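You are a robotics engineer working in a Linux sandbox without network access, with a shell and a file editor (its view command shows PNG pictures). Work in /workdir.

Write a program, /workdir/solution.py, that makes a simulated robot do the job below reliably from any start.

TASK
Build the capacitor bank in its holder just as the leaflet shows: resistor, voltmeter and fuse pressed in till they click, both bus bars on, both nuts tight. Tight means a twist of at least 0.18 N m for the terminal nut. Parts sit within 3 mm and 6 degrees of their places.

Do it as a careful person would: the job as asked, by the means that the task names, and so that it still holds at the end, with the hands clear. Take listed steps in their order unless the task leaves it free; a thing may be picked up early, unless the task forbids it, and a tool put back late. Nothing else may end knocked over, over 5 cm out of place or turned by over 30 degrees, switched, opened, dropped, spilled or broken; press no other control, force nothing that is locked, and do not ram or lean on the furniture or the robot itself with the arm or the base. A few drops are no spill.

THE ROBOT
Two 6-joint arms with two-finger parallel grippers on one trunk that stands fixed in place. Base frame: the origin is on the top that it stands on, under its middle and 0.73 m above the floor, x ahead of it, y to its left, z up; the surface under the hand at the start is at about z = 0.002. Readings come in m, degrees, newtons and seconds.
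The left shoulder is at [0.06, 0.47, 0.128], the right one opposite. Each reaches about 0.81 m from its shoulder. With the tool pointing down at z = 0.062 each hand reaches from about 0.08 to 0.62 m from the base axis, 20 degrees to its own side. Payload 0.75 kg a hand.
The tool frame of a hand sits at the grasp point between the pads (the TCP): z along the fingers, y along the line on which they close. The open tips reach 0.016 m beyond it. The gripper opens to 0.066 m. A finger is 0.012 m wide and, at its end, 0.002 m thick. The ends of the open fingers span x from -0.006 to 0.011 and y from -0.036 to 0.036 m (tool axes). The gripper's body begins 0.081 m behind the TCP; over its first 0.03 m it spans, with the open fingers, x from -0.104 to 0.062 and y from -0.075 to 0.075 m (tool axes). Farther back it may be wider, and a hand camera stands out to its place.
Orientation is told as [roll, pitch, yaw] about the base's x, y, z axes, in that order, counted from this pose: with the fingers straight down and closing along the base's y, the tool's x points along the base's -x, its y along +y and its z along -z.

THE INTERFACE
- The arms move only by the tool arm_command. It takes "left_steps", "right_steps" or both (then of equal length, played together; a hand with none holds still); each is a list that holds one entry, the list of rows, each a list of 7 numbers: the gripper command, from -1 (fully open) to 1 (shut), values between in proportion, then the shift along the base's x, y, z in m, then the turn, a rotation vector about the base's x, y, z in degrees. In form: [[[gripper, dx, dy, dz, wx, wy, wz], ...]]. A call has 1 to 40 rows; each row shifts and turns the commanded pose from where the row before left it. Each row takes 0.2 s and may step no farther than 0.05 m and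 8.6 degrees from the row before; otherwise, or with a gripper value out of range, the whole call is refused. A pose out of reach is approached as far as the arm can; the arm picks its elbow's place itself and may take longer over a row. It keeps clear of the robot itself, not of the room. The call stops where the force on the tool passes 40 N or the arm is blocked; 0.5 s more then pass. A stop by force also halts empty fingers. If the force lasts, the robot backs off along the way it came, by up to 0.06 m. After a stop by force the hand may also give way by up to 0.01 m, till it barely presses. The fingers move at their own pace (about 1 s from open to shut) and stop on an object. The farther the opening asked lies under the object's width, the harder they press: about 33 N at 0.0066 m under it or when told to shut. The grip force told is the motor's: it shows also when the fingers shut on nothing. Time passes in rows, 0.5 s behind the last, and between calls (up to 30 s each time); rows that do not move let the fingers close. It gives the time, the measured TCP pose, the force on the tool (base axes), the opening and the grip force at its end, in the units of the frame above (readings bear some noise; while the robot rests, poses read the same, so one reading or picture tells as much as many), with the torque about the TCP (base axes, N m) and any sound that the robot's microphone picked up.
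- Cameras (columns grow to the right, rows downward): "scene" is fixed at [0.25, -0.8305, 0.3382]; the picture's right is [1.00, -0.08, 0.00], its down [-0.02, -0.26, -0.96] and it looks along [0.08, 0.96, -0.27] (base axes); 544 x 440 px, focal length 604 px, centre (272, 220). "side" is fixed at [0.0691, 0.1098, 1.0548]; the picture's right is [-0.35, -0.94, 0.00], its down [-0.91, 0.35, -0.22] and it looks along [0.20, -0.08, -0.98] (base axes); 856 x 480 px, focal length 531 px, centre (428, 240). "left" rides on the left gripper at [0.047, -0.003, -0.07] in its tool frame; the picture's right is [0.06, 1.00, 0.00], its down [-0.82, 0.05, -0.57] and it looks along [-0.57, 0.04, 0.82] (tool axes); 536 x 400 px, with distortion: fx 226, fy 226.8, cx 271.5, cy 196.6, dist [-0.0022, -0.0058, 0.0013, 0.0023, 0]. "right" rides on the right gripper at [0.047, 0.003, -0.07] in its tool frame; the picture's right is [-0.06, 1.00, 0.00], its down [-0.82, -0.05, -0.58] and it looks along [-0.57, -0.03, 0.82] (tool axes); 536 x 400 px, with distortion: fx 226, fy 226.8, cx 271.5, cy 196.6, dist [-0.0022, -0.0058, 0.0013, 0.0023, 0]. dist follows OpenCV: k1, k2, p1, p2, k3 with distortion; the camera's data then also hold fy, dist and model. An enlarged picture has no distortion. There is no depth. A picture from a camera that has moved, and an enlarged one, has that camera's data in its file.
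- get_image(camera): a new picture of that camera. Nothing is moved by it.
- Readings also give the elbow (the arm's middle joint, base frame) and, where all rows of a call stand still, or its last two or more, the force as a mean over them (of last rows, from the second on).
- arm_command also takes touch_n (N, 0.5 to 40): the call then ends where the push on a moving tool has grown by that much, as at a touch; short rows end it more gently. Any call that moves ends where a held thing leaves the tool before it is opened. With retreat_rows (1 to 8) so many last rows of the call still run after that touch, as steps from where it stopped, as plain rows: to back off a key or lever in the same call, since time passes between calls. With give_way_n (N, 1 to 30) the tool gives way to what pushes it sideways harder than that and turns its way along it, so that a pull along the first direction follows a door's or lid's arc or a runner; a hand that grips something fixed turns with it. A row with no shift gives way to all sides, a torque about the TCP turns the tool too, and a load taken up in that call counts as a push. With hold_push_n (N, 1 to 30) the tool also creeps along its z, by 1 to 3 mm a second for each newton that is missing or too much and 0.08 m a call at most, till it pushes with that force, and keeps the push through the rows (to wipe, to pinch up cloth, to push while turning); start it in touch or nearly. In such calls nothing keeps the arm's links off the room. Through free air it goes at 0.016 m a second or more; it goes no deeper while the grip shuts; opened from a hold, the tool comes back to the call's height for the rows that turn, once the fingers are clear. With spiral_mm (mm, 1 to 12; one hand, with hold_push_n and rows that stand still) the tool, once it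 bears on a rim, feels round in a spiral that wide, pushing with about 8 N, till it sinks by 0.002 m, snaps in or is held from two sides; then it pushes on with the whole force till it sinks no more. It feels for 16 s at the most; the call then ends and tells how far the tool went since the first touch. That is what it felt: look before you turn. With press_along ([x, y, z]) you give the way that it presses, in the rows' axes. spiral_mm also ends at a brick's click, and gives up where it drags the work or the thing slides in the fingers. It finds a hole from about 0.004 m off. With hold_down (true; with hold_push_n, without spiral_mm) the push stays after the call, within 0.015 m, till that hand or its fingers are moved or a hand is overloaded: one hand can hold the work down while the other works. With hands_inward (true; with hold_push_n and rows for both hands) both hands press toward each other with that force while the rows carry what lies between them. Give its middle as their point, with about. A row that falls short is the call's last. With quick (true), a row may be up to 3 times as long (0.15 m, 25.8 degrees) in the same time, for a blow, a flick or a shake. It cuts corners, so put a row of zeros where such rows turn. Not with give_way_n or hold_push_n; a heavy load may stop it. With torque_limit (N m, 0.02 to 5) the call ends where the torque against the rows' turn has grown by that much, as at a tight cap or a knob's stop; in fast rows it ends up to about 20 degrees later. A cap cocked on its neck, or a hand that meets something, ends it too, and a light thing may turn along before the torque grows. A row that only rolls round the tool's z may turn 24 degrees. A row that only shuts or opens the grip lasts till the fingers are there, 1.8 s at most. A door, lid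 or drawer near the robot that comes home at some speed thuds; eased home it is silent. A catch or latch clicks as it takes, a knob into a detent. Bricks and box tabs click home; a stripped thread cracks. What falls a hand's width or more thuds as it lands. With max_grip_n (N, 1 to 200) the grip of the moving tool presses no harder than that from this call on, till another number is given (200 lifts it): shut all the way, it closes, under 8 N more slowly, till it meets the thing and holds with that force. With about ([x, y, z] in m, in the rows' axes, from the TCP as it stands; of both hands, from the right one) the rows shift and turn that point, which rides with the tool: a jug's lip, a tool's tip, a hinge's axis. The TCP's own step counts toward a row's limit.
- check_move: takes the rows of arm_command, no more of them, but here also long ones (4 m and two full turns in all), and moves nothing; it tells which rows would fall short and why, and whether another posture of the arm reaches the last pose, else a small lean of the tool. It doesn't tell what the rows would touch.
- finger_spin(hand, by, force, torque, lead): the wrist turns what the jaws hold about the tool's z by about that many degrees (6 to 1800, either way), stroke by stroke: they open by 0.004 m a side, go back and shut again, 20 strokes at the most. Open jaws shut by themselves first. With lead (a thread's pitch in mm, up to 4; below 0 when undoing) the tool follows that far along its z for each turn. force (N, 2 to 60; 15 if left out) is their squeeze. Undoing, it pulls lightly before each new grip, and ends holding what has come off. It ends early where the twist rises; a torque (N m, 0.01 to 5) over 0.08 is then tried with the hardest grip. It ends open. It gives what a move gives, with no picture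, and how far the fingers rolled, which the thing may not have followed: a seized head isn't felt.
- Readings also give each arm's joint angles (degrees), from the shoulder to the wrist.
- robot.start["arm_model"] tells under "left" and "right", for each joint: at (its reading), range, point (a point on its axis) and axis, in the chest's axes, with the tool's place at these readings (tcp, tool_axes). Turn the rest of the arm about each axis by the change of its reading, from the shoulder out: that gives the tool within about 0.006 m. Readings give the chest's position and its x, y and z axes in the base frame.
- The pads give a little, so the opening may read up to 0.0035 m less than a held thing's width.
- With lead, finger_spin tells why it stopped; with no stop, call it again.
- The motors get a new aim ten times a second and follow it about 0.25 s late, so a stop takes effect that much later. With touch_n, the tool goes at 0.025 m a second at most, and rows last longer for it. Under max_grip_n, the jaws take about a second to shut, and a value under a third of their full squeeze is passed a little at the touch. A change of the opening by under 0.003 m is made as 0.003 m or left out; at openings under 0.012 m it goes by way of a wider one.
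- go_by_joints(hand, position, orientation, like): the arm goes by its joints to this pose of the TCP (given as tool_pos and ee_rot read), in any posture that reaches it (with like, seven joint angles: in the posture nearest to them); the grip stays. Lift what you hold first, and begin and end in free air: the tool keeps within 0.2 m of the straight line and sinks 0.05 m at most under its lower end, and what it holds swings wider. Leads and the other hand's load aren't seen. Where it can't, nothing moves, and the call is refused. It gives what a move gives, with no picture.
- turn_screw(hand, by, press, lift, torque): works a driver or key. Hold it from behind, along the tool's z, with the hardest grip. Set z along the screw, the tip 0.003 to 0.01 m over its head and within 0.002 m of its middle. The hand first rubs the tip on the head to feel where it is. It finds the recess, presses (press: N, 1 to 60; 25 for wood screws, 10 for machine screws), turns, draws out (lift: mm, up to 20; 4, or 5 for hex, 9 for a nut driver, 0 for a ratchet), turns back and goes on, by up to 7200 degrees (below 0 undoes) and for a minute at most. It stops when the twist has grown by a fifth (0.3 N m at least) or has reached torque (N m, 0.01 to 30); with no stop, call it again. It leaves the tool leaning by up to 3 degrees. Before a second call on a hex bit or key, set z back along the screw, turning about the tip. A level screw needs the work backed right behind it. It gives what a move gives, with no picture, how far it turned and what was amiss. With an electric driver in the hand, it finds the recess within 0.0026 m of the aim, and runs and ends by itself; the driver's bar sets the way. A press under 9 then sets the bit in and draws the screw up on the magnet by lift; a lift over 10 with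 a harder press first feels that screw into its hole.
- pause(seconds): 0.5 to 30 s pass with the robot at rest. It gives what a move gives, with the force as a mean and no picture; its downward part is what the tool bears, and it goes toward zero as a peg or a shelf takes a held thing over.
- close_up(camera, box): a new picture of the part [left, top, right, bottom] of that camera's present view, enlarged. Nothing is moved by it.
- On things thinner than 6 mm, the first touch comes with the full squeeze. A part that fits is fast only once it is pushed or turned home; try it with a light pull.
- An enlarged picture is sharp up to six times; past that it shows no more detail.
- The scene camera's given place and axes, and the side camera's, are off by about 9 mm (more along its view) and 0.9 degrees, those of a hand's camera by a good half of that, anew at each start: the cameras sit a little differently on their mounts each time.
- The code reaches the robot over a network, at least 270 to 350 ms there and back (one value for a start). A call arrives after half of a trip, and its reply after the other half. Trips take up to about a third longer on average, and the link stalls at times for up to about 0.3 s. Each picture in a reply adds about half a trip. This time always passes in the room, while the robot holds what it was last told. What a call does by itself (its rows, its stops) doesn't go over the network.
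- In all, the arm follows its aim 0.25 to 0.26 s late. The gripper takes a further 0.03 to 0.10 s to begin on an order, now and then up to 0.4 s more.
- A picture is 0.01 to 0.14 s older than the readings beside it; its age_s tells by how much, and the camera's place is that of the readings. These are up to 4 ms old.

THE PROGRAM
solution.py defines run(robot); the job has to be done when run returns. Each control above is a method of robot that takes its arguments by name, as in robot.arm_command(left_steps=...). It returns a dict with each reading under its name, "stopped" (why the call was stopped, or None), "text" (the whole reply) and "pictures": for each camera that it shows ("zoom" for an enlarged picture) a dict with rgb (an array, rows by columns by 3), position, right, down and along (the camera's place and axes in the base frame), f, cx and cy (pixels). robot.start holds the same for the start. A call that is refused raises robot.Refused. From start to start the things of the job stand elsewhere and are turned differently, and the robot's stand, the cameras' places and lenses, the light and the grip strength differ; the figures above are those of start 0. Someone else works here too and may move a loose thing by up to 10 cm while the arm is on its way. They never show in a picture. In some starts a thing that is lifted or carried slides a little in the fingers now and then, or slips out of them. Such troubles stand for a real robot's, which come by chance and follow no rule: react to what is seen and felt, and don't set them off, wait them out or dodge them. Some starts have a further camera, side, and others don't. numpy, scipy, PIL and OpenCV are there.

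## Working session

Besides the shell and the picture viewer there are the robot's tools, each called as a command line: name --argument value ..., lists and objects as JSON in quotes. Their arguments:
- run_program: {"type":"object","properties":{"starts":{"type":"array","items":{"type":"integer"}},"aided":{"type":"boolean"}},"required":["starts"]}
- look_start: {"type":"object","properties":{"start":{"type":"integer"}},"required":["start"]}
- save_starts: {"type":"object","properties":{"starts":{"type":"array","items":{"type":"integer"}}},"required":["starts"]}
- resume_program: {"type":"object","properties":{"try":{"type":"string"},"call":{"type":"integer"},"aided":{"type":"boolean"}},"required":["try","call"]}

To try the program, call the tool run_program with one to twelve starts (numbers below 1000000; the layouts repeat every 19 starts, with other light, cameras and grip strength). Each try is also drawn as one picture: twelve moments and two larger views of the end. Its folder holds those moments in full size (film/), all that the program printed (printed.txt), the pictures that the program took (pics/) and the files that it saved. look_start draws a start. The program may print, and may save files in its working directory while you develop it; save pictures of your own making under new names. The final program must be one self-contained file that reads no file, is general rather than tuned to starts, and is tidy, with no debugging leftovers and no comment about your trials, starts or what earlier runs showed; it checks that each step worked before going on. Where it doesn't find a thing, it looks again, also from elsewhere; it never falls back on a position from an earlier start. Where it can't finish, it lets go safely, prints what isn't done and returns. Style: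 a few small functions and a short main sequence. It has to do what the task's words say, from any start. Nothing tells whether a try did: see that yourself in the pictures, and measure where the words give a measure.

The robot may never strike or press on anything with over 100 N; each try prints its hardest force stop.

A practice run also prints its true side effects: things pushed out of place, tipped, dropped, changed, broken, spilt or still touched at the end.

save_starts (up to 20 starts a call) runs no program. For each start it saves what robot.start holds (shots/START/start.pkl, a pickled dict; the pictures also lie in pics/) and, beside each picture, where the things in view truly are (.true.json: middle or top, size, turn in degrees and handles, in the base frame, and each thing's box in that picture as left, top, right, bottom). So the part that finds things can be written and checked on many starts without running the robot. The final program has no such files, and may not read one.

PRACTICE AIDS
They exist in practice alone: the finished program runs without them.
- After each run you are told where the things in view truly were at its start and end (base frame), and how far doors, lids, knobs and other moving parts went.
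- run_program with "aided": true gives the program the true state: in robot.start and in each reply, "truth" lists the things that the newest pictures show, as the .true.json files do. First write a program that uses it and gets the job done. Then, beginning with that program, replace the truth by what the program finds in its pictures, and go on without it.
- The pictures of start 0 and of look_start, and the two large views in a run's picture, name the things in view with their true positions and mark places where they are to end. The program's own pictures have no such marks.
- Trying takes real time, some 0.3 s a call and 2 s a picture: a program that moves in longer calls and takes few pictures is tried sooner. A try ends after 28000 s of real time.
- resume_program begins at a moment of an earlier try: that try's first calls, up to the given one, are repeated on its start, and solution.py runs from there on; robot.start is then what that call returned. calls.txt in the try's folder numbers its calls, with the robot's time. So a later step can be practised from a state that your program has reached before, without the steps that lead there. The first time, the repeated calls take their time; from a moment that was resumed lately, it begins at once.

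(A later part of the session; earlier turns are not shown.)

```bash
cd /workdir; for s in 100 101 102 103 104 105 106 107 108 109; do echo "== $s"; grep -h -E 'MOVE resistor|EXAMINE resistor' runs/024_start$s/log.txt | cut -c1-200; grep -h -E 'RESULT' runs/024_start$s/log.txt | head -3| cut -c1-200; done; ls /workdir; ls start0/pics
```

```text
== 100
[ 68  184.1] EXAMINE resistor [454.9 -28.9   8.4] -> [454.2 -30.9   9.9] 148 [-0.  1.  0.] (array([459., -33.,  10.]), [(147.0, 90)])
[127  342.1] MOVE resistor cost 10.5 right lean 10>10 width 50 from [454.2 -30.9   9.9] to [ 219.5 -130.5    8.6] place None
[153  390.1] MOVE resistor cost 7.2 right lean -40>50 width 50 from [ 225.4 -138.9    9.4] to [235.  90.   1.] place None
[175  432.2] MOVE resistor cost 0.3 left lean 1>0 width 15 from [234.   92.5  13. ] to [309.2  96.3  10. ] place 0
[153  390.1] RESULT [ 0.9  0.8 -0.7  0.  -0.   0.2] (array([ 229., -140.,   10.]), [(30.0, 90)]) goal [ 225.  -140.     8.6]
[175  432.2] RESULT [-1.7 -2.   1.   0.7 -0.   1. ] (array([238.,  90.,  13.]), [(-120.0, 0)]) goal [235.  90.  12.]
[205  482.3] RESULT [-0.  0.  0.  0.  0.  0.] (array([314.,  95.,  21.]), [(-90.0, 0)]) goal [309.2  96.3  21. ]
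== 101
[ 67  182.7] EXAMINE resistor [ 401.1 -250.3   10.9] -> [ 401.8 -250.1   10.1] -179 [0. 1. 0.] (array([ 398., -252.,   10.]), [(-180.0, 90)])
[ 79  208.8] MOVE resistor cost 8.6 right lean -11>-10 width 22 from [ 401.8 -250.1   10.1] to [154.5 -99.5   8.6] place None
[110  262.6] MOVE resistor cost 6.1 left lean -40>50 width 50 from [160.3 -88.    7.1] to [235.  60.   1.] place None
[136  316.9] MOVE resistor cost 0.3 left lean -1>0 width 15 from [235.6  58.7  12.6] to [316.1  46.6  10. ] place 0
[110  262.6] RESULT [ 0.8 -1.5  1.9  0.  -0.1 -0.4] (array([158., -88.,   8.]), [(150.0, 90)]) goal [160.  -90.    8.6]
[136  316.9] RESULT [1.4 0.1 0.5 1.1 0.1 1.2] (array([235.,  58.,  13.]), [(-59.0, 0)]) goal [235.  60.  12.]
[167  364.8] RESULT [0. 0. 0. 0. 0. 0.] (array([314.,  45.,  22.]), [(-90.0, 2)]) goal [316.1  46.6  21. ]
== 102
[ 70  189.2] EXAMINE resistor [ 411.  -177.3   11.7] -> [ 407.3 -176.4   12.4] -88 [-0.  1. -0.] (array([ 420., -174.,   10.]), [(-88.0, 90)])
[ 78  207.6] MOVE resistor cost 9.2 right lean -2>0 width 22 from [ 407.3 -176.4   12.4] to [219.5 -69.5   8.6] place None
[105  260.6] MOVE resistor cost 7.1 left lean -39>50 width 50 from [226.4 -58.3   9.8] to [225.   0.   1.] place None
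[133  317.3] MOVE resistor cost 0.4 left lean -1>0 width 15 from [226.2  -0.3  14. ] to [306.6 143.4  10. ] place 0
[105  260.6] RESULT [-0.3  1.   2.2 -0.8 -0.3 -0.8] (array([235., -57.,  10.]), [(150.0, 90)]) goal [225.  -60.    8.6]
[133  317.3] RESULT [1.1 0.5 2.  0.9 0.2 2.1] (array([236.,   2.,  13.]), [(-27.0, 0)]) goal [225.   0.  12.]
[162  361.0] RESULT [ 0. -0.  0.  0.  0.  0.] (array([314., 145.,  21.]), [(-90.0, 1)]) goal [306.6 143.4  21. ]
== 103
[ 70  187.4] EXAMINE resistor [214.7  31.2   8. ] -> [216.3  29.4   8.8] 101 [-0.  1.  0.] (array([215.,  30.,  10.]), [(100.0, 90)])
[101  256.7] MOVE resistor cost 7.6 left lean 50>-40 width 50 from [216.3  29.4   8.8] to [235.   0.   1.] place None
[112  286.7] EXAMINE resistor [212.5 113.2   8.6] -> [212.7 113.1   8.8] 104 [-0.  1.  0.] (array([213., 114.,  10.]), [(103.0, 90)])
[112  286.7] MOVE resistor cost 9.5 left lean 0>0 width 22 from [212.7 113.1   8.8] to [235.  111.    8.6] place None
[139  333.9] MOVE resistor cost 7.5 left lean -40>50 width 50 from [235.9  98.    8.9] to [235.   0.   1.] place None
[167  385.0] MOVE resistor cost 0.6 left lean 0>0 width 15 from [235.6  -1.5  11.6] to [314.  145.3  10. ] place 0
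[139  333.9] RESULT [ 0.9  0.2  2.  -0.5  0.3  0.9] (array([235.,  98.,  10.]), [(0.0, 90)]) goal [235.  100.    8.6]
[167  385.0] RESULT [ 1.3 -1.  -0.4  0.  -0.3  2.9] (array([234.,   0.,  13.]), [(-28.0, 0)]) goal [235.   0.  12.]
[197  431.2] RESULT [ 0. -0.  0.  0.  0.  0.] (array([314., 145.,  22.]), [(-90.0, 2)]) goal [314.  145.3  21. ]
== 104
[ 70  189.8] EXAMINE resistor [ 460.3 -160.6   11.8] -> [ 461.1 -160.5    9.7] 17 [0. 1. 0.] (array([ 465., -162.,   10.]), [(16.0, 90)])
[101  259.9] MOVE resistor cost 9.4 right lean 1>0 width 22 from [ 461.1 -160.5    9.7] to [ 225.  -111.     8.6] place None
[127  305.0] MOVE resistor cost 7.4 right lean -40>50 width 50 from [226.1 -97.5   9.3] to [235.   0.   1.] place None
[152  349.1] MOVE resistor cost 0.8 left lean 1>0 width 15 from [234.1   1.4  13.6] to [307.8  45.3  10. ] place 0
[127  305.0] RESULT [-1.   0.7  2.5  0.1 -0.1  0.1] (array([231., -97.,  10.]), [(179.0, 90)]) goal [ 225.  -100.     8.6]
[152  349.1] RESULT [-0.8 -1.3  1.6  1.1 -0.  -0.9] (array([240.,   1.,  13.]), [(-122.0, 0)]) goal [235.   0.  12.]
[183  401.1] RESULT [0. 0. 0. 0. 0. 0.] (array([314.,  45.,  22.]), [(-90.0, 2)]) goal [307.8  45.3  21. ]
== 105
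[ 71  191.6] EXAMINE resistor [ 478.2 -222.6   10.5] -> [ 477.4 -222.6   10.7] 34 [-0.  1.  0.] (array([ 481., -221.,   10.]), [(34.0, 90)])
[ 79  208.6] MOVE resistor cost 10.9 right lean 10>10 width 22 from [ 477.4 -222.6   10.7] to [ 215.5 -145.5    8.6] place None
[104  254.8] MOVE resistor cost 8.5 right lean 51>-40 width 50 from [ 225.9 -138.5    9.3] to [235. 130.   1.] place None
[131  306.5] MOVE resistor cost 1.0 left lean -10>-10 width 15 from [235.  132.2  13.1] to [312.8 144.7  10. ] place 0
[104  254.8] RESULT [ 0.8  0.8  1.5  0.6  0.3 -0.2] (array([ 229., -138.,   10.]), [(120.0, 90)]) goal [ 225.  -140.     8.6]
[131  306.5] RESULT [-1.1 -1.9  1.1 -0.2  0.3 -0.9] (array([236., 132.,  13.]), [(-150.0, 0)]) goal [235. 130.  12.]
[161  357.8] RESULT [0. 0. 0. 0. 0. 0.] (array([314., 145.,  21.]), [(-90.0, 1)]) goal [312.8 144.7  21. ]
== 106
[ 73  195.0] EXAMINE resistor [ 489.1 -295.3    8.4] -> [ 487.5 -294.1    9.1] -92 [-0.  1.  0.] (array([ 489., -290.,   10.]), [(-91.0, 90)])
[119  323.1] MOVE resistor cost 9.5 right lean 50>-40 width 50 from [ 487.5 -294.1    9.1] to [ 235. -100.    1.] place None
[148  379.0] MOVE resistor cost 0.8 right lean 11>10 width 15 from [ 235.  -100.    13.9] to [314.6  41.9  10. ] place 0
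[148  379.0] RESULT [-0.1 -0.   1.9 -0.3  0.7 -0.4] (array([235., -97.,  13.]), [(0.0, 0)]) goal [ 235. -100.   12.]
[179  424.6] RESULT [ 0. -0.  0.  0.  0.  0.] (array([314.,  45.,  21.]), [(-90.0, 1)]) goal [314.6  41.9  21. ]
[214  473.3] RESULT [0. 0. 0. 0. 0. 0.] (array([314., -40.,  22.]), [(-90.0, 0)]) goal [314.2 -43.1  22.3]
== 107
[ 71  191.3] EXAMINE resistor [ 378.5 -232.8   10.8] -> [ 377.9 -233.2   10.3] 29 [0. 1. 0.] (array([ 387., -233.,   10.]), [(29.0, 90)])
[ 79  209.8] MOVE resistor cost 10.3 right lean 1>0 width 22 from [ 377.9 -233.2   10.3] to [219.5   0.5   8.6] place None
[104  255.6] MOVE resistor cost 8.1 left lean -39>50 width 50 from [226.   11.4   9.5] to [225.  10.   1.] place None
[129  310.0] MOVE resistor cost 1.4 left lean -10>-10 width 15 from [225.7   9.6  13.3] to [303.5 145.1  10. ] place 0
[104  255.6] RESULT [-0.1  0.7  1.8 -0.7 -0.2 -0.8] (array([236.,  12.,  10.]), [(150.0, 90)]) goal [225.   10.    8.6]
[129  310.0] RESULT [ 0.8  0.1  1.3  0.3 -0.1  2.5] (array([236.,  11.,  13.]), [(-28.0, 0)]) goal [225.  10.  12.]
[159  357.1] RESULT [ 0. -0.  0.  0.  0.  0.] (array([314., 145.,  22.]), [(-90.0, 2)]) goal [303.5 145.1  21. ]
== 108
[ 70  182.4] EXAMINE resistor [191.2  18.    4.7] -> [188.3  20.3   6.4] 76 [0. 1. 0.] (array([196.,  21.,   9.]), [(75.0, 86)])
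[ 78  199.0] MOVE resistor cost 6.9 right lean -39>50 width 50 from [188.3  20.3   6.4] to [225. 100.   1.] place None
[105  252.1] MOVE resistor cost 0.3 left lean -1>0 width 15 from [224.8 102.1  13.5] to [306.4 145.5  10. ] place 0
[116  279.6] EXAMINE resistor [189.3  58.7  11.6] -> [190.3  58.3  10.4] -151 [-0.1  0.   1. ] (array([197.,  60.,  12.]), [(-151.0, 3)])
[116  279.6] MOVE resistor cost 1.3 left lean 7>10 width 15 from [190.3  58.3  10.4] to [306.4 145.5  10. ] place 0
[105  252.1] RESULT [-0.9 -1.8  1.5  0.5  0.4 -1.5] (array([232., 101.,  13.]), [(-152.0, 0)]) goal [225. 100.  12.]
[148  327.3] RESULT [0. 0. 0. 0. 0. 0.] (array([314., 145.,  22.]), [(-90.0, 2)]) goal [306.4 145.5  21. ]
[173  369.7] RESULT [-1.  -1.8  2.3 -0.2  0.2 -0.1] (array([232., 101.,  14.]), [(-151.0, 0)]) goal [225.  100.   13.3]
== 109
[ 68  174.9] EXAMINE resistor [460.2 105.9   9.1] -> [460.9 103.9  11.1] 58 [ 0.  1. -0.] (array([470., 106.,  10.]), [(58.0, 90)])
[157  385.8] MOVE resistor cost 10.6 left lean -10>-10 width 22 from [460.9 103.9  11.1] to [140.5  85.5   8.6] place None
[168  417.2] EXAMINE resistor [467.5 181.5  10.7] -> [467.3 182.7  13.4] 61 [-0.   1.   0.1] (array([477., 184.,  10.]), [(63.0, 90)])
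[168  417.2] MOVE resistor cost 10.7 left lean -19>-20 width 22 from [467.3 182.7  13.4] to [144.5  -9.5   8.6] place None
[195  461.6] MOVE resistor cost 7.9 left lean 50>-40 width 50 from [150.2  -0.7   5.9] to [255.  80.   1.] place None
[219  505.7] MOVE resistor cost 1.0 left lean -1>0 width 15 from [255.3  79.5  12.5] to [304.9 142.9  10. ] place 0
[195  461.6] RESULT [-0.7 -2.6 -0.5  0.3  0.6 -0.2] (array([160.,   0.,   8.]), [(150.0, 90)]) goal [150.    0.    8.6]
[219  505.7] RESULT [0.4 0.4 0.5 0.4 0.3 1.2] (array([265.,  81.,  13.]), [(-89.0, 0)]) goal [255.  80.  12.]
[248  546.0] RESULT [-0.  0.  0.  0.  0.  0.] (array([314., 145.,  22.]), [(-90.0, 3)]) goal [304.9 142.9  21. ]
bak
dev
pics
runs
shots
solution.py
src
start0
survey.py
000_left.json
000_left.png
000_right.json
000_right.png
000_scene.json
000_scene.png
000_side.json
000_side.png
```

```bash
cd /workdir; grep -H -B6 -A4 'heard: pop' runs/024_*/log.txt | cut -c6-260; grep -H  'left the tool' runs/024_*/log.txt | cut -c6-160;  grep -H -B8 -A3 'left the tool' runs/024_start10[37]/log.txt | cut -c6-260
```

```text
024_start107/log.txt-[185  402.5]     trim miss [-0.4  0.4 -0.5] max 0.6 rot [ 0.  -0.1  0. ] z 11.2 lag [ 2.  -3.6 11.2] F [ 3.4 -6.8  1.8] short -1.2
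024_start107/log.txt-[186  403.9]     trim miss [-0.  -0.   4.5] max 0.1 rot [-0.8 -0.6  0. ] z 10.3 lag [ 2.  -3.6  7.5] F [ 3.1 -6.   8.3] short 3.7
024_start107/log.txt-[187  405.4]     trim miss [ 0.  -0.1  4.8] max 0.1 rot [-1.1 -0.8  0.1] z 9.9 lag [ 1.9 -3.5  3.6] F [ 2.2 -3.9 12.6] short 4.0
024_start107/log.txt-[188  406.9]    * arm_command None heard: snap
024_start107/log.txt-[188  406.9]     trim miss [-0.1 -0.   4.5] max 0.1 rot [-2.  -1.1 -0.1] z 8.9 lag [ 1.9 -3.5 -0.1] F [ 0.1 -1.6 17.1] short 3.6
024_start107/log.txt-[189  407.9]   pushed True [ 0.2 -0.7]
024_start107/log.txt:[190  409.4]    * arm_command None heard: pop
024_start107/log.txt-[190  409.4]     opening 36 -> 35.9 force 0.0 tool moved [-0.3  0.1 -0.2 -0.2 -0.3  0.1]
024_start107/log.txt-[192  411.5]   fit look_at voltmeter share 0.81 moved [-1.2 -0.1  1.8 -1.5  2.3  0. ] at [303.6  60.8  11.9]
024_start107/log.txt-[192  411.5] RESULT [-0.  0.  0.  0.  0.  0.] (array([314.,  60.,  23.]), [(-90.0, 0)]) goal [304.   60.1  22.3]
024_start107/log.txt-[192  411.5] CHECKPOINT fuse call 192
024_start102/log.txt:[418  775.0]    * arm_command stopped in row 5 (left hand): the held thing left the tool; the commanded pose is now the measured one s
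024_start103/log.txt:[364  711.5]    * arm_command stopped in row 4 (left hand): the held thing left the tool; the commanded pose is now the measured one s
024_start104/log.txt:[795 1484.6]    * arm_command stopped in row 5 (right hand): the held thing left the tool; the commanded pose is now the measured one 
024_start107/log.txt:[801 1591.6]    * arm_command stopped in row 3 (left hand): the held thing left the tool; the commanded pose is now the measured one s
024_start103/log.txt-[356  698.5]   fit look_at can share 0.93 moved [ 0.2 -0.1 -0.5  0.1 -0.1  0.1] at [409.8 262.5   3.3]
024_start103/log.txt-[359  703.8]     trim miss [-0.   0.   0.8] max 0.0 rot [0.1 0.2 0.1] z 39.5 lag [ 2.8 -2.3  9.6] F [ 4.6 -1.5  1.6] short 0.2
024_start103/log.txt-[360  705.1]     trim miss [-0.8 -0.4 -0.9] max 0.9 rot [-0.3 -0.  -0.4] z 36.3 lag [ 3.7 -2.  10.8] F [ 4.4 -3.   0.6] short -1.2
024_start103/log.txt-[361  706.9]     opening 0 -> 38.8 force 33.0 tool moved [0.4 0.3 0.1 0.  0.1 0. ]
024_start103/log.txt-[362  708.7]       TRUTH can capacitor [410. 264.  55.] 119.0 1
024_start103/log.txt-[363  708.7]   fit check_hold can share 0.89 moved [ 0.2  0.7 -0.3  0.1 -0.1 -0. ] at [406.  263.9  21.1]
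024_start103/log.txt-[363  708.7] held [-0.4 -0.  -0.7  0.1  0.2 -0.3] 0.0388
024_start103/log.txt-[364  711.5]       TRUTH can capacitor [424. 311.  20.] 171.0 90
024_start103/log.txt:[364  711.5]    * arm_command stopped in row 4 (left hand): the held thing left the tool; the commanded pose is now the measured one stopped in row 4 (left hand): the held thing left the tool; the commanded pose is now the measured on
024_start103/log.txt-[364  711.5] TROUBLE Trouble('the hand met something on its way') hand [409.8 259.6 154. ] opening 0.0 truth (array([424., 311.,  20.]), [(171.0, 90)])
024_start103/log.txt-[365  713.3]     opening 50 -> 50.2 force 0.1 tool moved [-0.   0.1 -0.1  0.  -0.   0. ]
024_start103/log.txt-[366  715.4] CHECKPOINT find call 366

024_start107/log.txt-[798 1587.2]     opening 0 -> 26.0 force 29.8 tool moved [ 0.1 -0.   0.1 -0.  -0.  -0. ]
024_start107/log.txt-[800 1589.0]   fit check_hold nut share 0.59 moved [-0.7  0.6 -4.6 -0.1 -1.6  0.1] at [347.8 196.2  80.6]
024_start107/log.txt-[800 1589.0]   fit check_hold nut share 0.33 moved [ 0.   0.4 -0.1  0.3  1.9  0. ] at [342.5 197.5  85.9]
024_start107/log.txt-[800 1589.0]   fit check_hold nut share 0.36 moved [ 1.6  0.1 -2.3  0.1  1.   0.6] at [350.6 195.4  82.9]
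024_start107/log.txt-[800 1589.0]   fit check_hold nut share 0.87 moved [-3.7  1.5 -0.9  1.9  1.6 -0. ] at [350.8 195.4  77.3]
024_start107/log.txt-[800 1589.0]   fit check_hold nut share 0.27 moved [-2.5  1.   2.1  0.3  0.3 -0. ] at [345.3 197.   80.3]
024_start107/log.txt-[800 1589.0]   fit check_hold nut share 0.63 moved [-0.6  0.3 -1.6 -0.6 -0.2 -0.1] at [352.5 195.4  77.1]
024_start107/log.txt-[800 1589.0] held [-2.8  0.2  8.6  1.6 -2.3  0.1] 0.0258
024_start107/log.txt:[801 1591.6]    * arm_command stopped in row 3 (left hand): the held thing left the tool; the commanded pose is now the measured one stopped in row 3 (left hand): the held thing left the tool; the commanded pose is now the measured on
024_start107/log.txt-[801 1591.6] TROUBLE Trouble('the hand met something on its way') hand [350.2 194.9 146.5] opening 0.0 truth (array([362., 195.,  85.]), [(179.0, 0)])
024_start107/log.txt-[802 1593.2]     opening 38 -> 37.1 force 0.0 tool moved [0. 0. 0. 0. 0. 0.]
024_start107/log.txt-[803 1595.4] CHECKPOINT find call 803
```

```bash
cd /workdir; for s in 100 101 102 103 104 105 106 107 108 109; do echo "== $s"; grep -h -A4 -E 'heard: snap' runs/024_start$s/log.txt | grep -v heard | grep -v '^--' | cut -c1-170 | grep -v fit; grep -h RESULT runs/024_start$s/log.txt | grep -E ' 2[23]\.\]' | cut -c1-150; done; grep -l -r 'pop' runs/*/log.txt runs/*/printed.txt; sed -n 186,193p runs/024_start107/calls.txt | cut -c1-400
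```

```text
== 100
[201  477.5]     trim miss [0.2 0.2 1.8] max 0.3 rot [-0.8 -1.1  0.1] z 9.8 lag [ 2.3 -3.2  1.6] F [-2.1  2.8 12.9] short 1.0
[202  478.7]   pushed True [ 0.2 -0.2]
[203  480.1]     opening 25 -> 24.8 force 0.1 tool moved [ 0.1 -0.   0.   0.  -0.  -0. ]
[233  531.5]     trim miss [-0.2  0.2  4.1] max 0.3 rot [ 0.7 -0.5 -0.1] z 10.1 lag [0.8 3.2 2.1] F [ 0.1  1.6 17.1] short 3.4
[234  532.6]   pushed True [ 0.3 -0.4]
[235  534.1]     opening 36 -> 35.7 force 0.1 tool moved [-0.9 -0.7  0.6  0.3 -0.3  0. ]
[312  675.8]     trim miss [0.9 1.  0.8] max 1.3 rot [ 2.  -0.8  0.1] z 8.1 lag [ 1.9 -0.9 -3.6] F [-0.2  1.4 18. ] short 0.0
[313  676.9]   pushed True [ 1.3 -1.5]
[314  678.4]     opening 28 -> 27.6 force 0.0 tool moved [-0.   0.1 -0.1 -0.1  0.  -0. ]
[237  536.2] RESULT [0. 0. 0. 0. 0. 0.] (array([314.,  10.,  22.]), [(-90.0, 0)]) goal [309.9  11.3  22.3]
== 101
[163  359.6]     trim miss [ 0.2 -0.4  2.2] max 0.5 rot [-2.4 -1.6 -0.3] z 8.2 lag [ 1.8 -0.9 -2.7] F [ 0.3 -1.5 16. ] short 1.3
[164  360.6]   pushed True [ 0.4 -0.1]
[165  362.6]     opening 25 -> 24.8 force 0.0 tool moved [ 0.5 -0.3 -0.  -0.   0.1  0. ]
[197  418.8]     trim miss [0.5 0.7 3.8] max 0.9 rot [ 0.7 -0.6 -0.1] z 10.0 lag [ 0.8  1.4 -1.3] F [ 1.4  2.  17.7] short 3.0
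[198  419.9]   pushed True [ 0.9 -0.6]
[199  421.4]     opening 36 -> 35.8 force 0.1 tool moved [ 0.2 -0.   0.1 -0.1  0.   0. ]
[378  795.2]     trim miss [2.  1.7 1. ] max 2.6 rot [ 1.8 -0.6 -0.1] z 8.3 lag [-2.6  0.2 -3.9] F [ 1.6  0.4 19.2] short 0.1
[379  796.3]   pushed True [ 2.7 -1.8]
[380  797.8]     opening 28 -> 28.5 force 0.1 tool moved [ 0.2 -0.   0.2 -0.   0.  -0. ]
[167  364.8] RESULT [0. 0. 0. 0. 0. 0.] (array([314.,  45.,  22.]), [(-90.0, 2)]) goal [316.1  46.6  21. ]
[201  423.5] RESULT [0. 0. 0. 0. 0. 0.] (array([314., -40.,  22.]), [(-90.0, 0)]) goal [316.5 -38.4  22.3]
== 102
[158  356.6]     trim miss [ 0.3 -0.5  1.9] max 0.6 rot [-1.7 -0.8 -0. ] z 7.1 lag [ 1.9 -2.6  0.4] F [-1.5  1.  16.9] short 1.0
[159  357.6]   pushed True [ 0.5 -1.4]
[160  359.0]     opening 25 -> 24.9 force 0.1 tool moved [0.1 0.2 0.1 0.  0.  0. ]
[192  408.6]     trim miss [0.1 0.4 4.1] max 0.4 rot [0.4 0.7 0.1] z 9.3 lag [-0.4  3.8 -1.4] F [-1.4 -5.4 22.3] short 3.3
[193  409.7]   pushed True [0.1 0.5]
[194  411.1]     opening 36 -> 35.7 force 0.0 tool moved [ 0.3 -0.6  1.5 -0.1  0.1  0.2]
[253  520.7]     trim miss [0.  0.6 1.5] max 0.6 rot [-0.3 -0.5 -0.1] z 10.7 lag [ 3.2 -0.1 -4.1] F [ 2.8 -1.3 17.1] short 0.7
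[254  521.7]   pushed True [0.2 1.5]
[255  523.1]     opening 28 -> 28.5 force 0.0 tool moved [-0.1 -0.  -0.1  0.1 -0.1 -0.1]
[196  413.1] RESULT [-0. -0.  0.  0.  0.  0.] (array([314.,  60.,  22.]), [(-90.0, 0)]) goal [305.7  58.4  22.3]
== 103
[193  426.5]     trim miss [0.1 0.2 1.1] max 0.3 rot [-1.4 -1.6  0.4] z 10.7 lag [ 3.3 -3.3  2.3] F [-2.1  3.3  9.8] short 0.2
[194  427.6]   pushed True [0.2 1.5]
[195  429.1]     opening 25 -> 24.8 force 0.1 tool moved [-0.4 -0.7  0.1  0.2 -0.1 -0.2]
[222  475.2]     trim miss [ 0.4 -0.1  0.5] max 0.5 rot [-0.5 -0.2 -0.3] z 10.9 lag [-3.   3.2  2.9] F [ 2.7  5.9 18.3] short -0.2
[223  476.3]   pushed True [0.5 0.2]
[224  477.9]     opening 58 -> 57.8 force 0.1 tool moved [-0.1  0.8  0.7 -0.2 -0.   0. ]
[316  634.0]     trim miss [0.1 0.4 1. ] max 0.5 rot [ 0.6 -1.1  0.3] z 9.8 lag [ 0.8 -3.1  1.3] F [ 2.3  4.7 12.1] short 0.2
[317  635.1]   pushed True [ 0.6 -0.2]
[318  636.6]     opening 28 -> 28.5 force 0.0 tool moved [-0.6  1.5  0.  -0.5 -0.2 -0. ]
[197  431.2] RESULT [ 0. -0.  0.  0.  0.  0.] (array([314., 145.,  22.]), [(-90.0, 2)]) goal [314.  145.3  21. ]
[226  479.9] RESULT [ 0. -0.  0.  0.  0.  0.] (array([314.,  60.,  22.]), [(-90.0, 0)]) goal [314.7  60.3  22.3]
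== 104
[179  396.5]     trim miss [0.2 0.  2.6] max 0.4 rot [-2.7 -1.6 -0.3] z 9.5 lag [ 1.7 -4.4  0.5] F [-1.4  2.9 17.1] short 1.7
[180  397.6]   pushed True [0.4 1.6]
[181  399.0]     opening 25 -> 24.8 force 0.0 tool moved [ 0.3  0.7 -0.1 -0.1  0.2  0.1]
[210  446.5]     trim miss [ 0.  -0.   4.1] max 0.2 rot [ 1.  -0.3 -0.2] z 10.2 lag [2.  4.3 0.7] F [ 0.4 -0.3 15.9] short 3.3
[211  447.5]   pushed True [ 0.2 -0.1]
[212  449.4]     opening 36 -> 35.9 force 0.0 tool moved [ 0.  -0.1  0.  -0.  -0.  -0. ]
[508 1049.0]     trim miss [1.2 0.3 1. ] max 1.2 rot [ 1.   0.5 -0.1] z 8.9 lag [-2.4  2.3  1.2] F [ 1.2  0.7 13.6] short 0.3
[509 1050.0]    * arm_command None stops so far: 10, the hardest at 56 N
[509 1050.0]   pushed True [ 1.3 -1.5]
[510 1052.1]    * arm_command None stops so far: 10, the hardest at 56 N
[183  401.1] RESULT [0. 0. 0. 0. 0. 0.] (array([314.,  45.,  22.]), [(-90.0, 2)]) goal [307.8  45.3  21. ]
[214  451.4] RESULT [ 0. -0.  0.  0.  0.  0.] (array([314., -40.,  22.]), [(-90.0, 0)]) goal [308.6 -39.7  22.3]
== 105
[157  352.7]     trim miss [ 0.4 -0.5  2.9] max 0.6 rot [-1.1 -3.1 -0. ] z 8.5 lag [ 1.2 -1.6 -2.3] F [ 2.2 -3.2 17.7] short 2.0
[158  353.8]   pushed True [ 0.6 -0.8]
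[159  355.7]     opening 25 -> 24.9 force 0.1 tool moved [ 0.   0.  -0.1 -0.   0.  -0. ]
[186  403.0]     trim miss [-0.1 -0.4  4.4] max 0.4 rot [-1.3 -0.4 -0.1] z 10.3 lag [2.1 4.5 5.9] F [-3.4 -7.  16.2] short 3.7
[187  404.1]   pushed True [0.6 0.1]
[188  406.0]     opening 36 -> 35.9 force 0.0 tool moved [ 0.  -0.2  0.   0.1  0.   0. ]
[245  505.3]     trim miss [ 0.   0.2 -5.4] max 0.3 rot [ 1.4  0.6 -0.6] z 7.7 lag [-1.4 -5.3 -8.1] F [ 5.8  3.7 17.2] short -6.1
[246  506.4]   pushed True [ 0.2 -1.3]
[247  508.2]     opening 28 -> 27.6 force 0.1 tool moved [-0.8  0.2  0.1 -0.1  0.1 -0. ]
[190  408.1] RESULT [0. 0. 0. 0. 0. 0.] (array([314.,  60.,  22.]), [(-90.0, 0)]) goal [312.4  59.7  22.3]
== 106
[175  420.1]     trim miss [0.3 0.2 1.7] max 0.5 rot [-0.1 -1.6 -0.3] z 10.2 lag [ 0.4  2.7 -1. ] F [ 0.  -2.  17.7] short 0.9
[176  421.2]   pushed True [ 0.4 -0.3]
[177  422.6]     opening 25 -> 24.8 force 0.1 tool moved [-1.1 -0.5 -1.9  0.  -0.2  0. ]
[210  468.8]     trim miss [-0.   0.5  0.6] max 0.5 rot [ 2.1 -0.8 -0. ] z 9.4 lag [ 1.4  1.7 -5.4] F [-1.8 -3.2 20.1] short -0.3
[211  469.9]   pushed True [0.5 0.1]
[212  471.3]     opening 36 -> 35.7 force 0.0 tool moved [ 0.1  0.1 -0.  -0.  -0.  -0. ]
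[214  473.3] RESULT [0. 0. 0. 0. 0. 0.] (array([314., -40.,  22.]), [(-90.0, 0)]) goal [314.2 -43.1  22.3]
== 107
[155  352.4]     trim miss [ 0.4 -0.1  1.8] max 0.5 rot [-1.1 -1.7 -0. ] z 9.2 lag [ 0.3 -3.   0.4] F [ 1.1 -2.5 16.3] short 1.0
[156  353.5]   pushed True [0.4 0.3]
[157  354.9]     opening 25 -> 24.8 force 0.1 tool moved [-0.1 -0.4  0.1  0.1  0.   0. ]
[188  406.9]     trim miss [-0.1 -0.   4.5] max 0.1 rot [-2.  -1.1 -0.1] z 8.9 lag [ 1.9 -3.5 -0.1] F [ 0.1 -1.6 17.1] short 3.6
[189  407.9]   pushed True [ 0.2 -0.7]
[190  409.4]     opening 36 -> 35.9 force 0.0 tool moved [-0.3  0.1 -0.2 -0.2 -0.3  0.1]
[247  508.3]     trim miss [0.  1.1 1.2] max 1.1 rot [ 1.5 -0.8 -0.1] z 8.6 lag [ 1.5 -3.1 -3.7] F [ 1.2  4.2 17.5] short 0.4
[248  509.4]   pushed True [ 1.1 -0.9]
[249  510.8]     opening 28 -> 27.5 force 0.0 tool moved [-0.1  1.1  0.  -0.2 -0.  -0.1]
[159  357.1] RESULT [ 0. -0.  0.  0.  0.  0.] (array([314., 145.,  22.]), [(-90.0, 2)]) goal [303.5 145.1  21. ]
[192  411.5] RESULT [-0.  0.  0.  0.  0.  0.] (array([314.,  60.,  23.]), [(-90.0, 0)]) goal [304.   60.1  22.3]
== 108
[144  322.8]     trim miss [ 0.5 -0.2  0.3] max 0.6 rot [-3.1 -2.   0.2] z 7.9 lag [-0.3 -2.2 -2. ] F [-0.8  2.8 18.1] short -0.8
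[145  323.8]   pushed True [0.6 0.2]
[146  325.2]     opening 25 -> 24.9 force 0.1 tool moved [ 0.6  0.8  0.1 -0.2  0.2  0. ]
[200  415.6]     trim miss [0.3 0.  4.1] max 0.3 rot [-1.3 -0.3  0.1] z 8.7 lag [ 1.2 -4.2  3.5] F [ 2.2 -2.8 13. ] short 3.3
[201  416.6]   pushed True [ 0.3 -0.2]
[202  418.0]     opening 36 -> 35.7 force 0.1 tool moved [ 0.6 -0.3 -0.2  0.2  0.2  0. ]
[263  527.6]     trim miss [-0.2  0.4  0.8] max 0.7 rot [ 1.5  0.1 -0.8] z 12.0 lag [ 3.8 -0.9 -3.2] F [ 2. -1. 16.] short -0.0
[264  528.6]   pushed True [0.5 2.4]
[265  530.1]     opening 28 -> 28.5 force 0.0 tool moved [-0.1  0.   0.  -0.1 -0.1 -0. ]
[148  327.3] RESULT [0. 0. 0. 0. 0. 0.] (array([314., 145.,  22.]), [(-90.0, 2)]) goal [306.4 145.5  21. ]
[204  420.0] RESULT [0. 0. 0. 0. 0. 0.] (array([314.,  60.,  22.]), [(-90.0, 0)]) goal [307.3  60.5  22.3]
== 109
[244  541.5]     trim miss [0.3 0.4 2.2] max 0.5 rot [-2.2 -0.8 -0.1] z 9.6 lag [ 0.9 -4.5  1.3] F [-1.3  3.3 10.7] short 1.3
[245  542.6]   pushed True [0.5 1.2]
[246  544.0]     opening 25 -> 24.8 force 0.0 tool moved [ 0.  -0.1 -0.  -0.   0.  -0. ]
[279  592.8]     trim miss [-0.1 -0.1  4. ] max 0.3 rot [-0.4  1.   0.3] z 9.1 lag [1.9 4.3 3.2] F [ 1.2  3.1 15.8] short 3.3
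[280  593.8]   pushed True [ 0.3 -0. ]
[281  595.1]     opening 58 -> 57.8 force 0.0 tool moved [ 0.1 -0.1  0.7  0.1 -0.   0.5]
[248  546.0] RESULT [-0.  0.  0.  0.  0.  0.] (array([314., 145.,  22.]), [(-90.0, 3)]) goal [304.9 142.9  21. ]
[283  597.1] RESULT [0. 0. 0. 0. 0. 0.] (array([314.,  60.,  22.]), [(-90.0, 0)]) goal [305.2  57.9  22.3]
runs/024_start107/log.txt
186 403.9 s arm_command
187 405.4 s arm_command
188 406.9 s arm_command
189 407.9 s arm_command
190 409.4 s arm_command
191 411.5 s arm_command
192 411.9 s close_up
193 419.9 s arm_command
```

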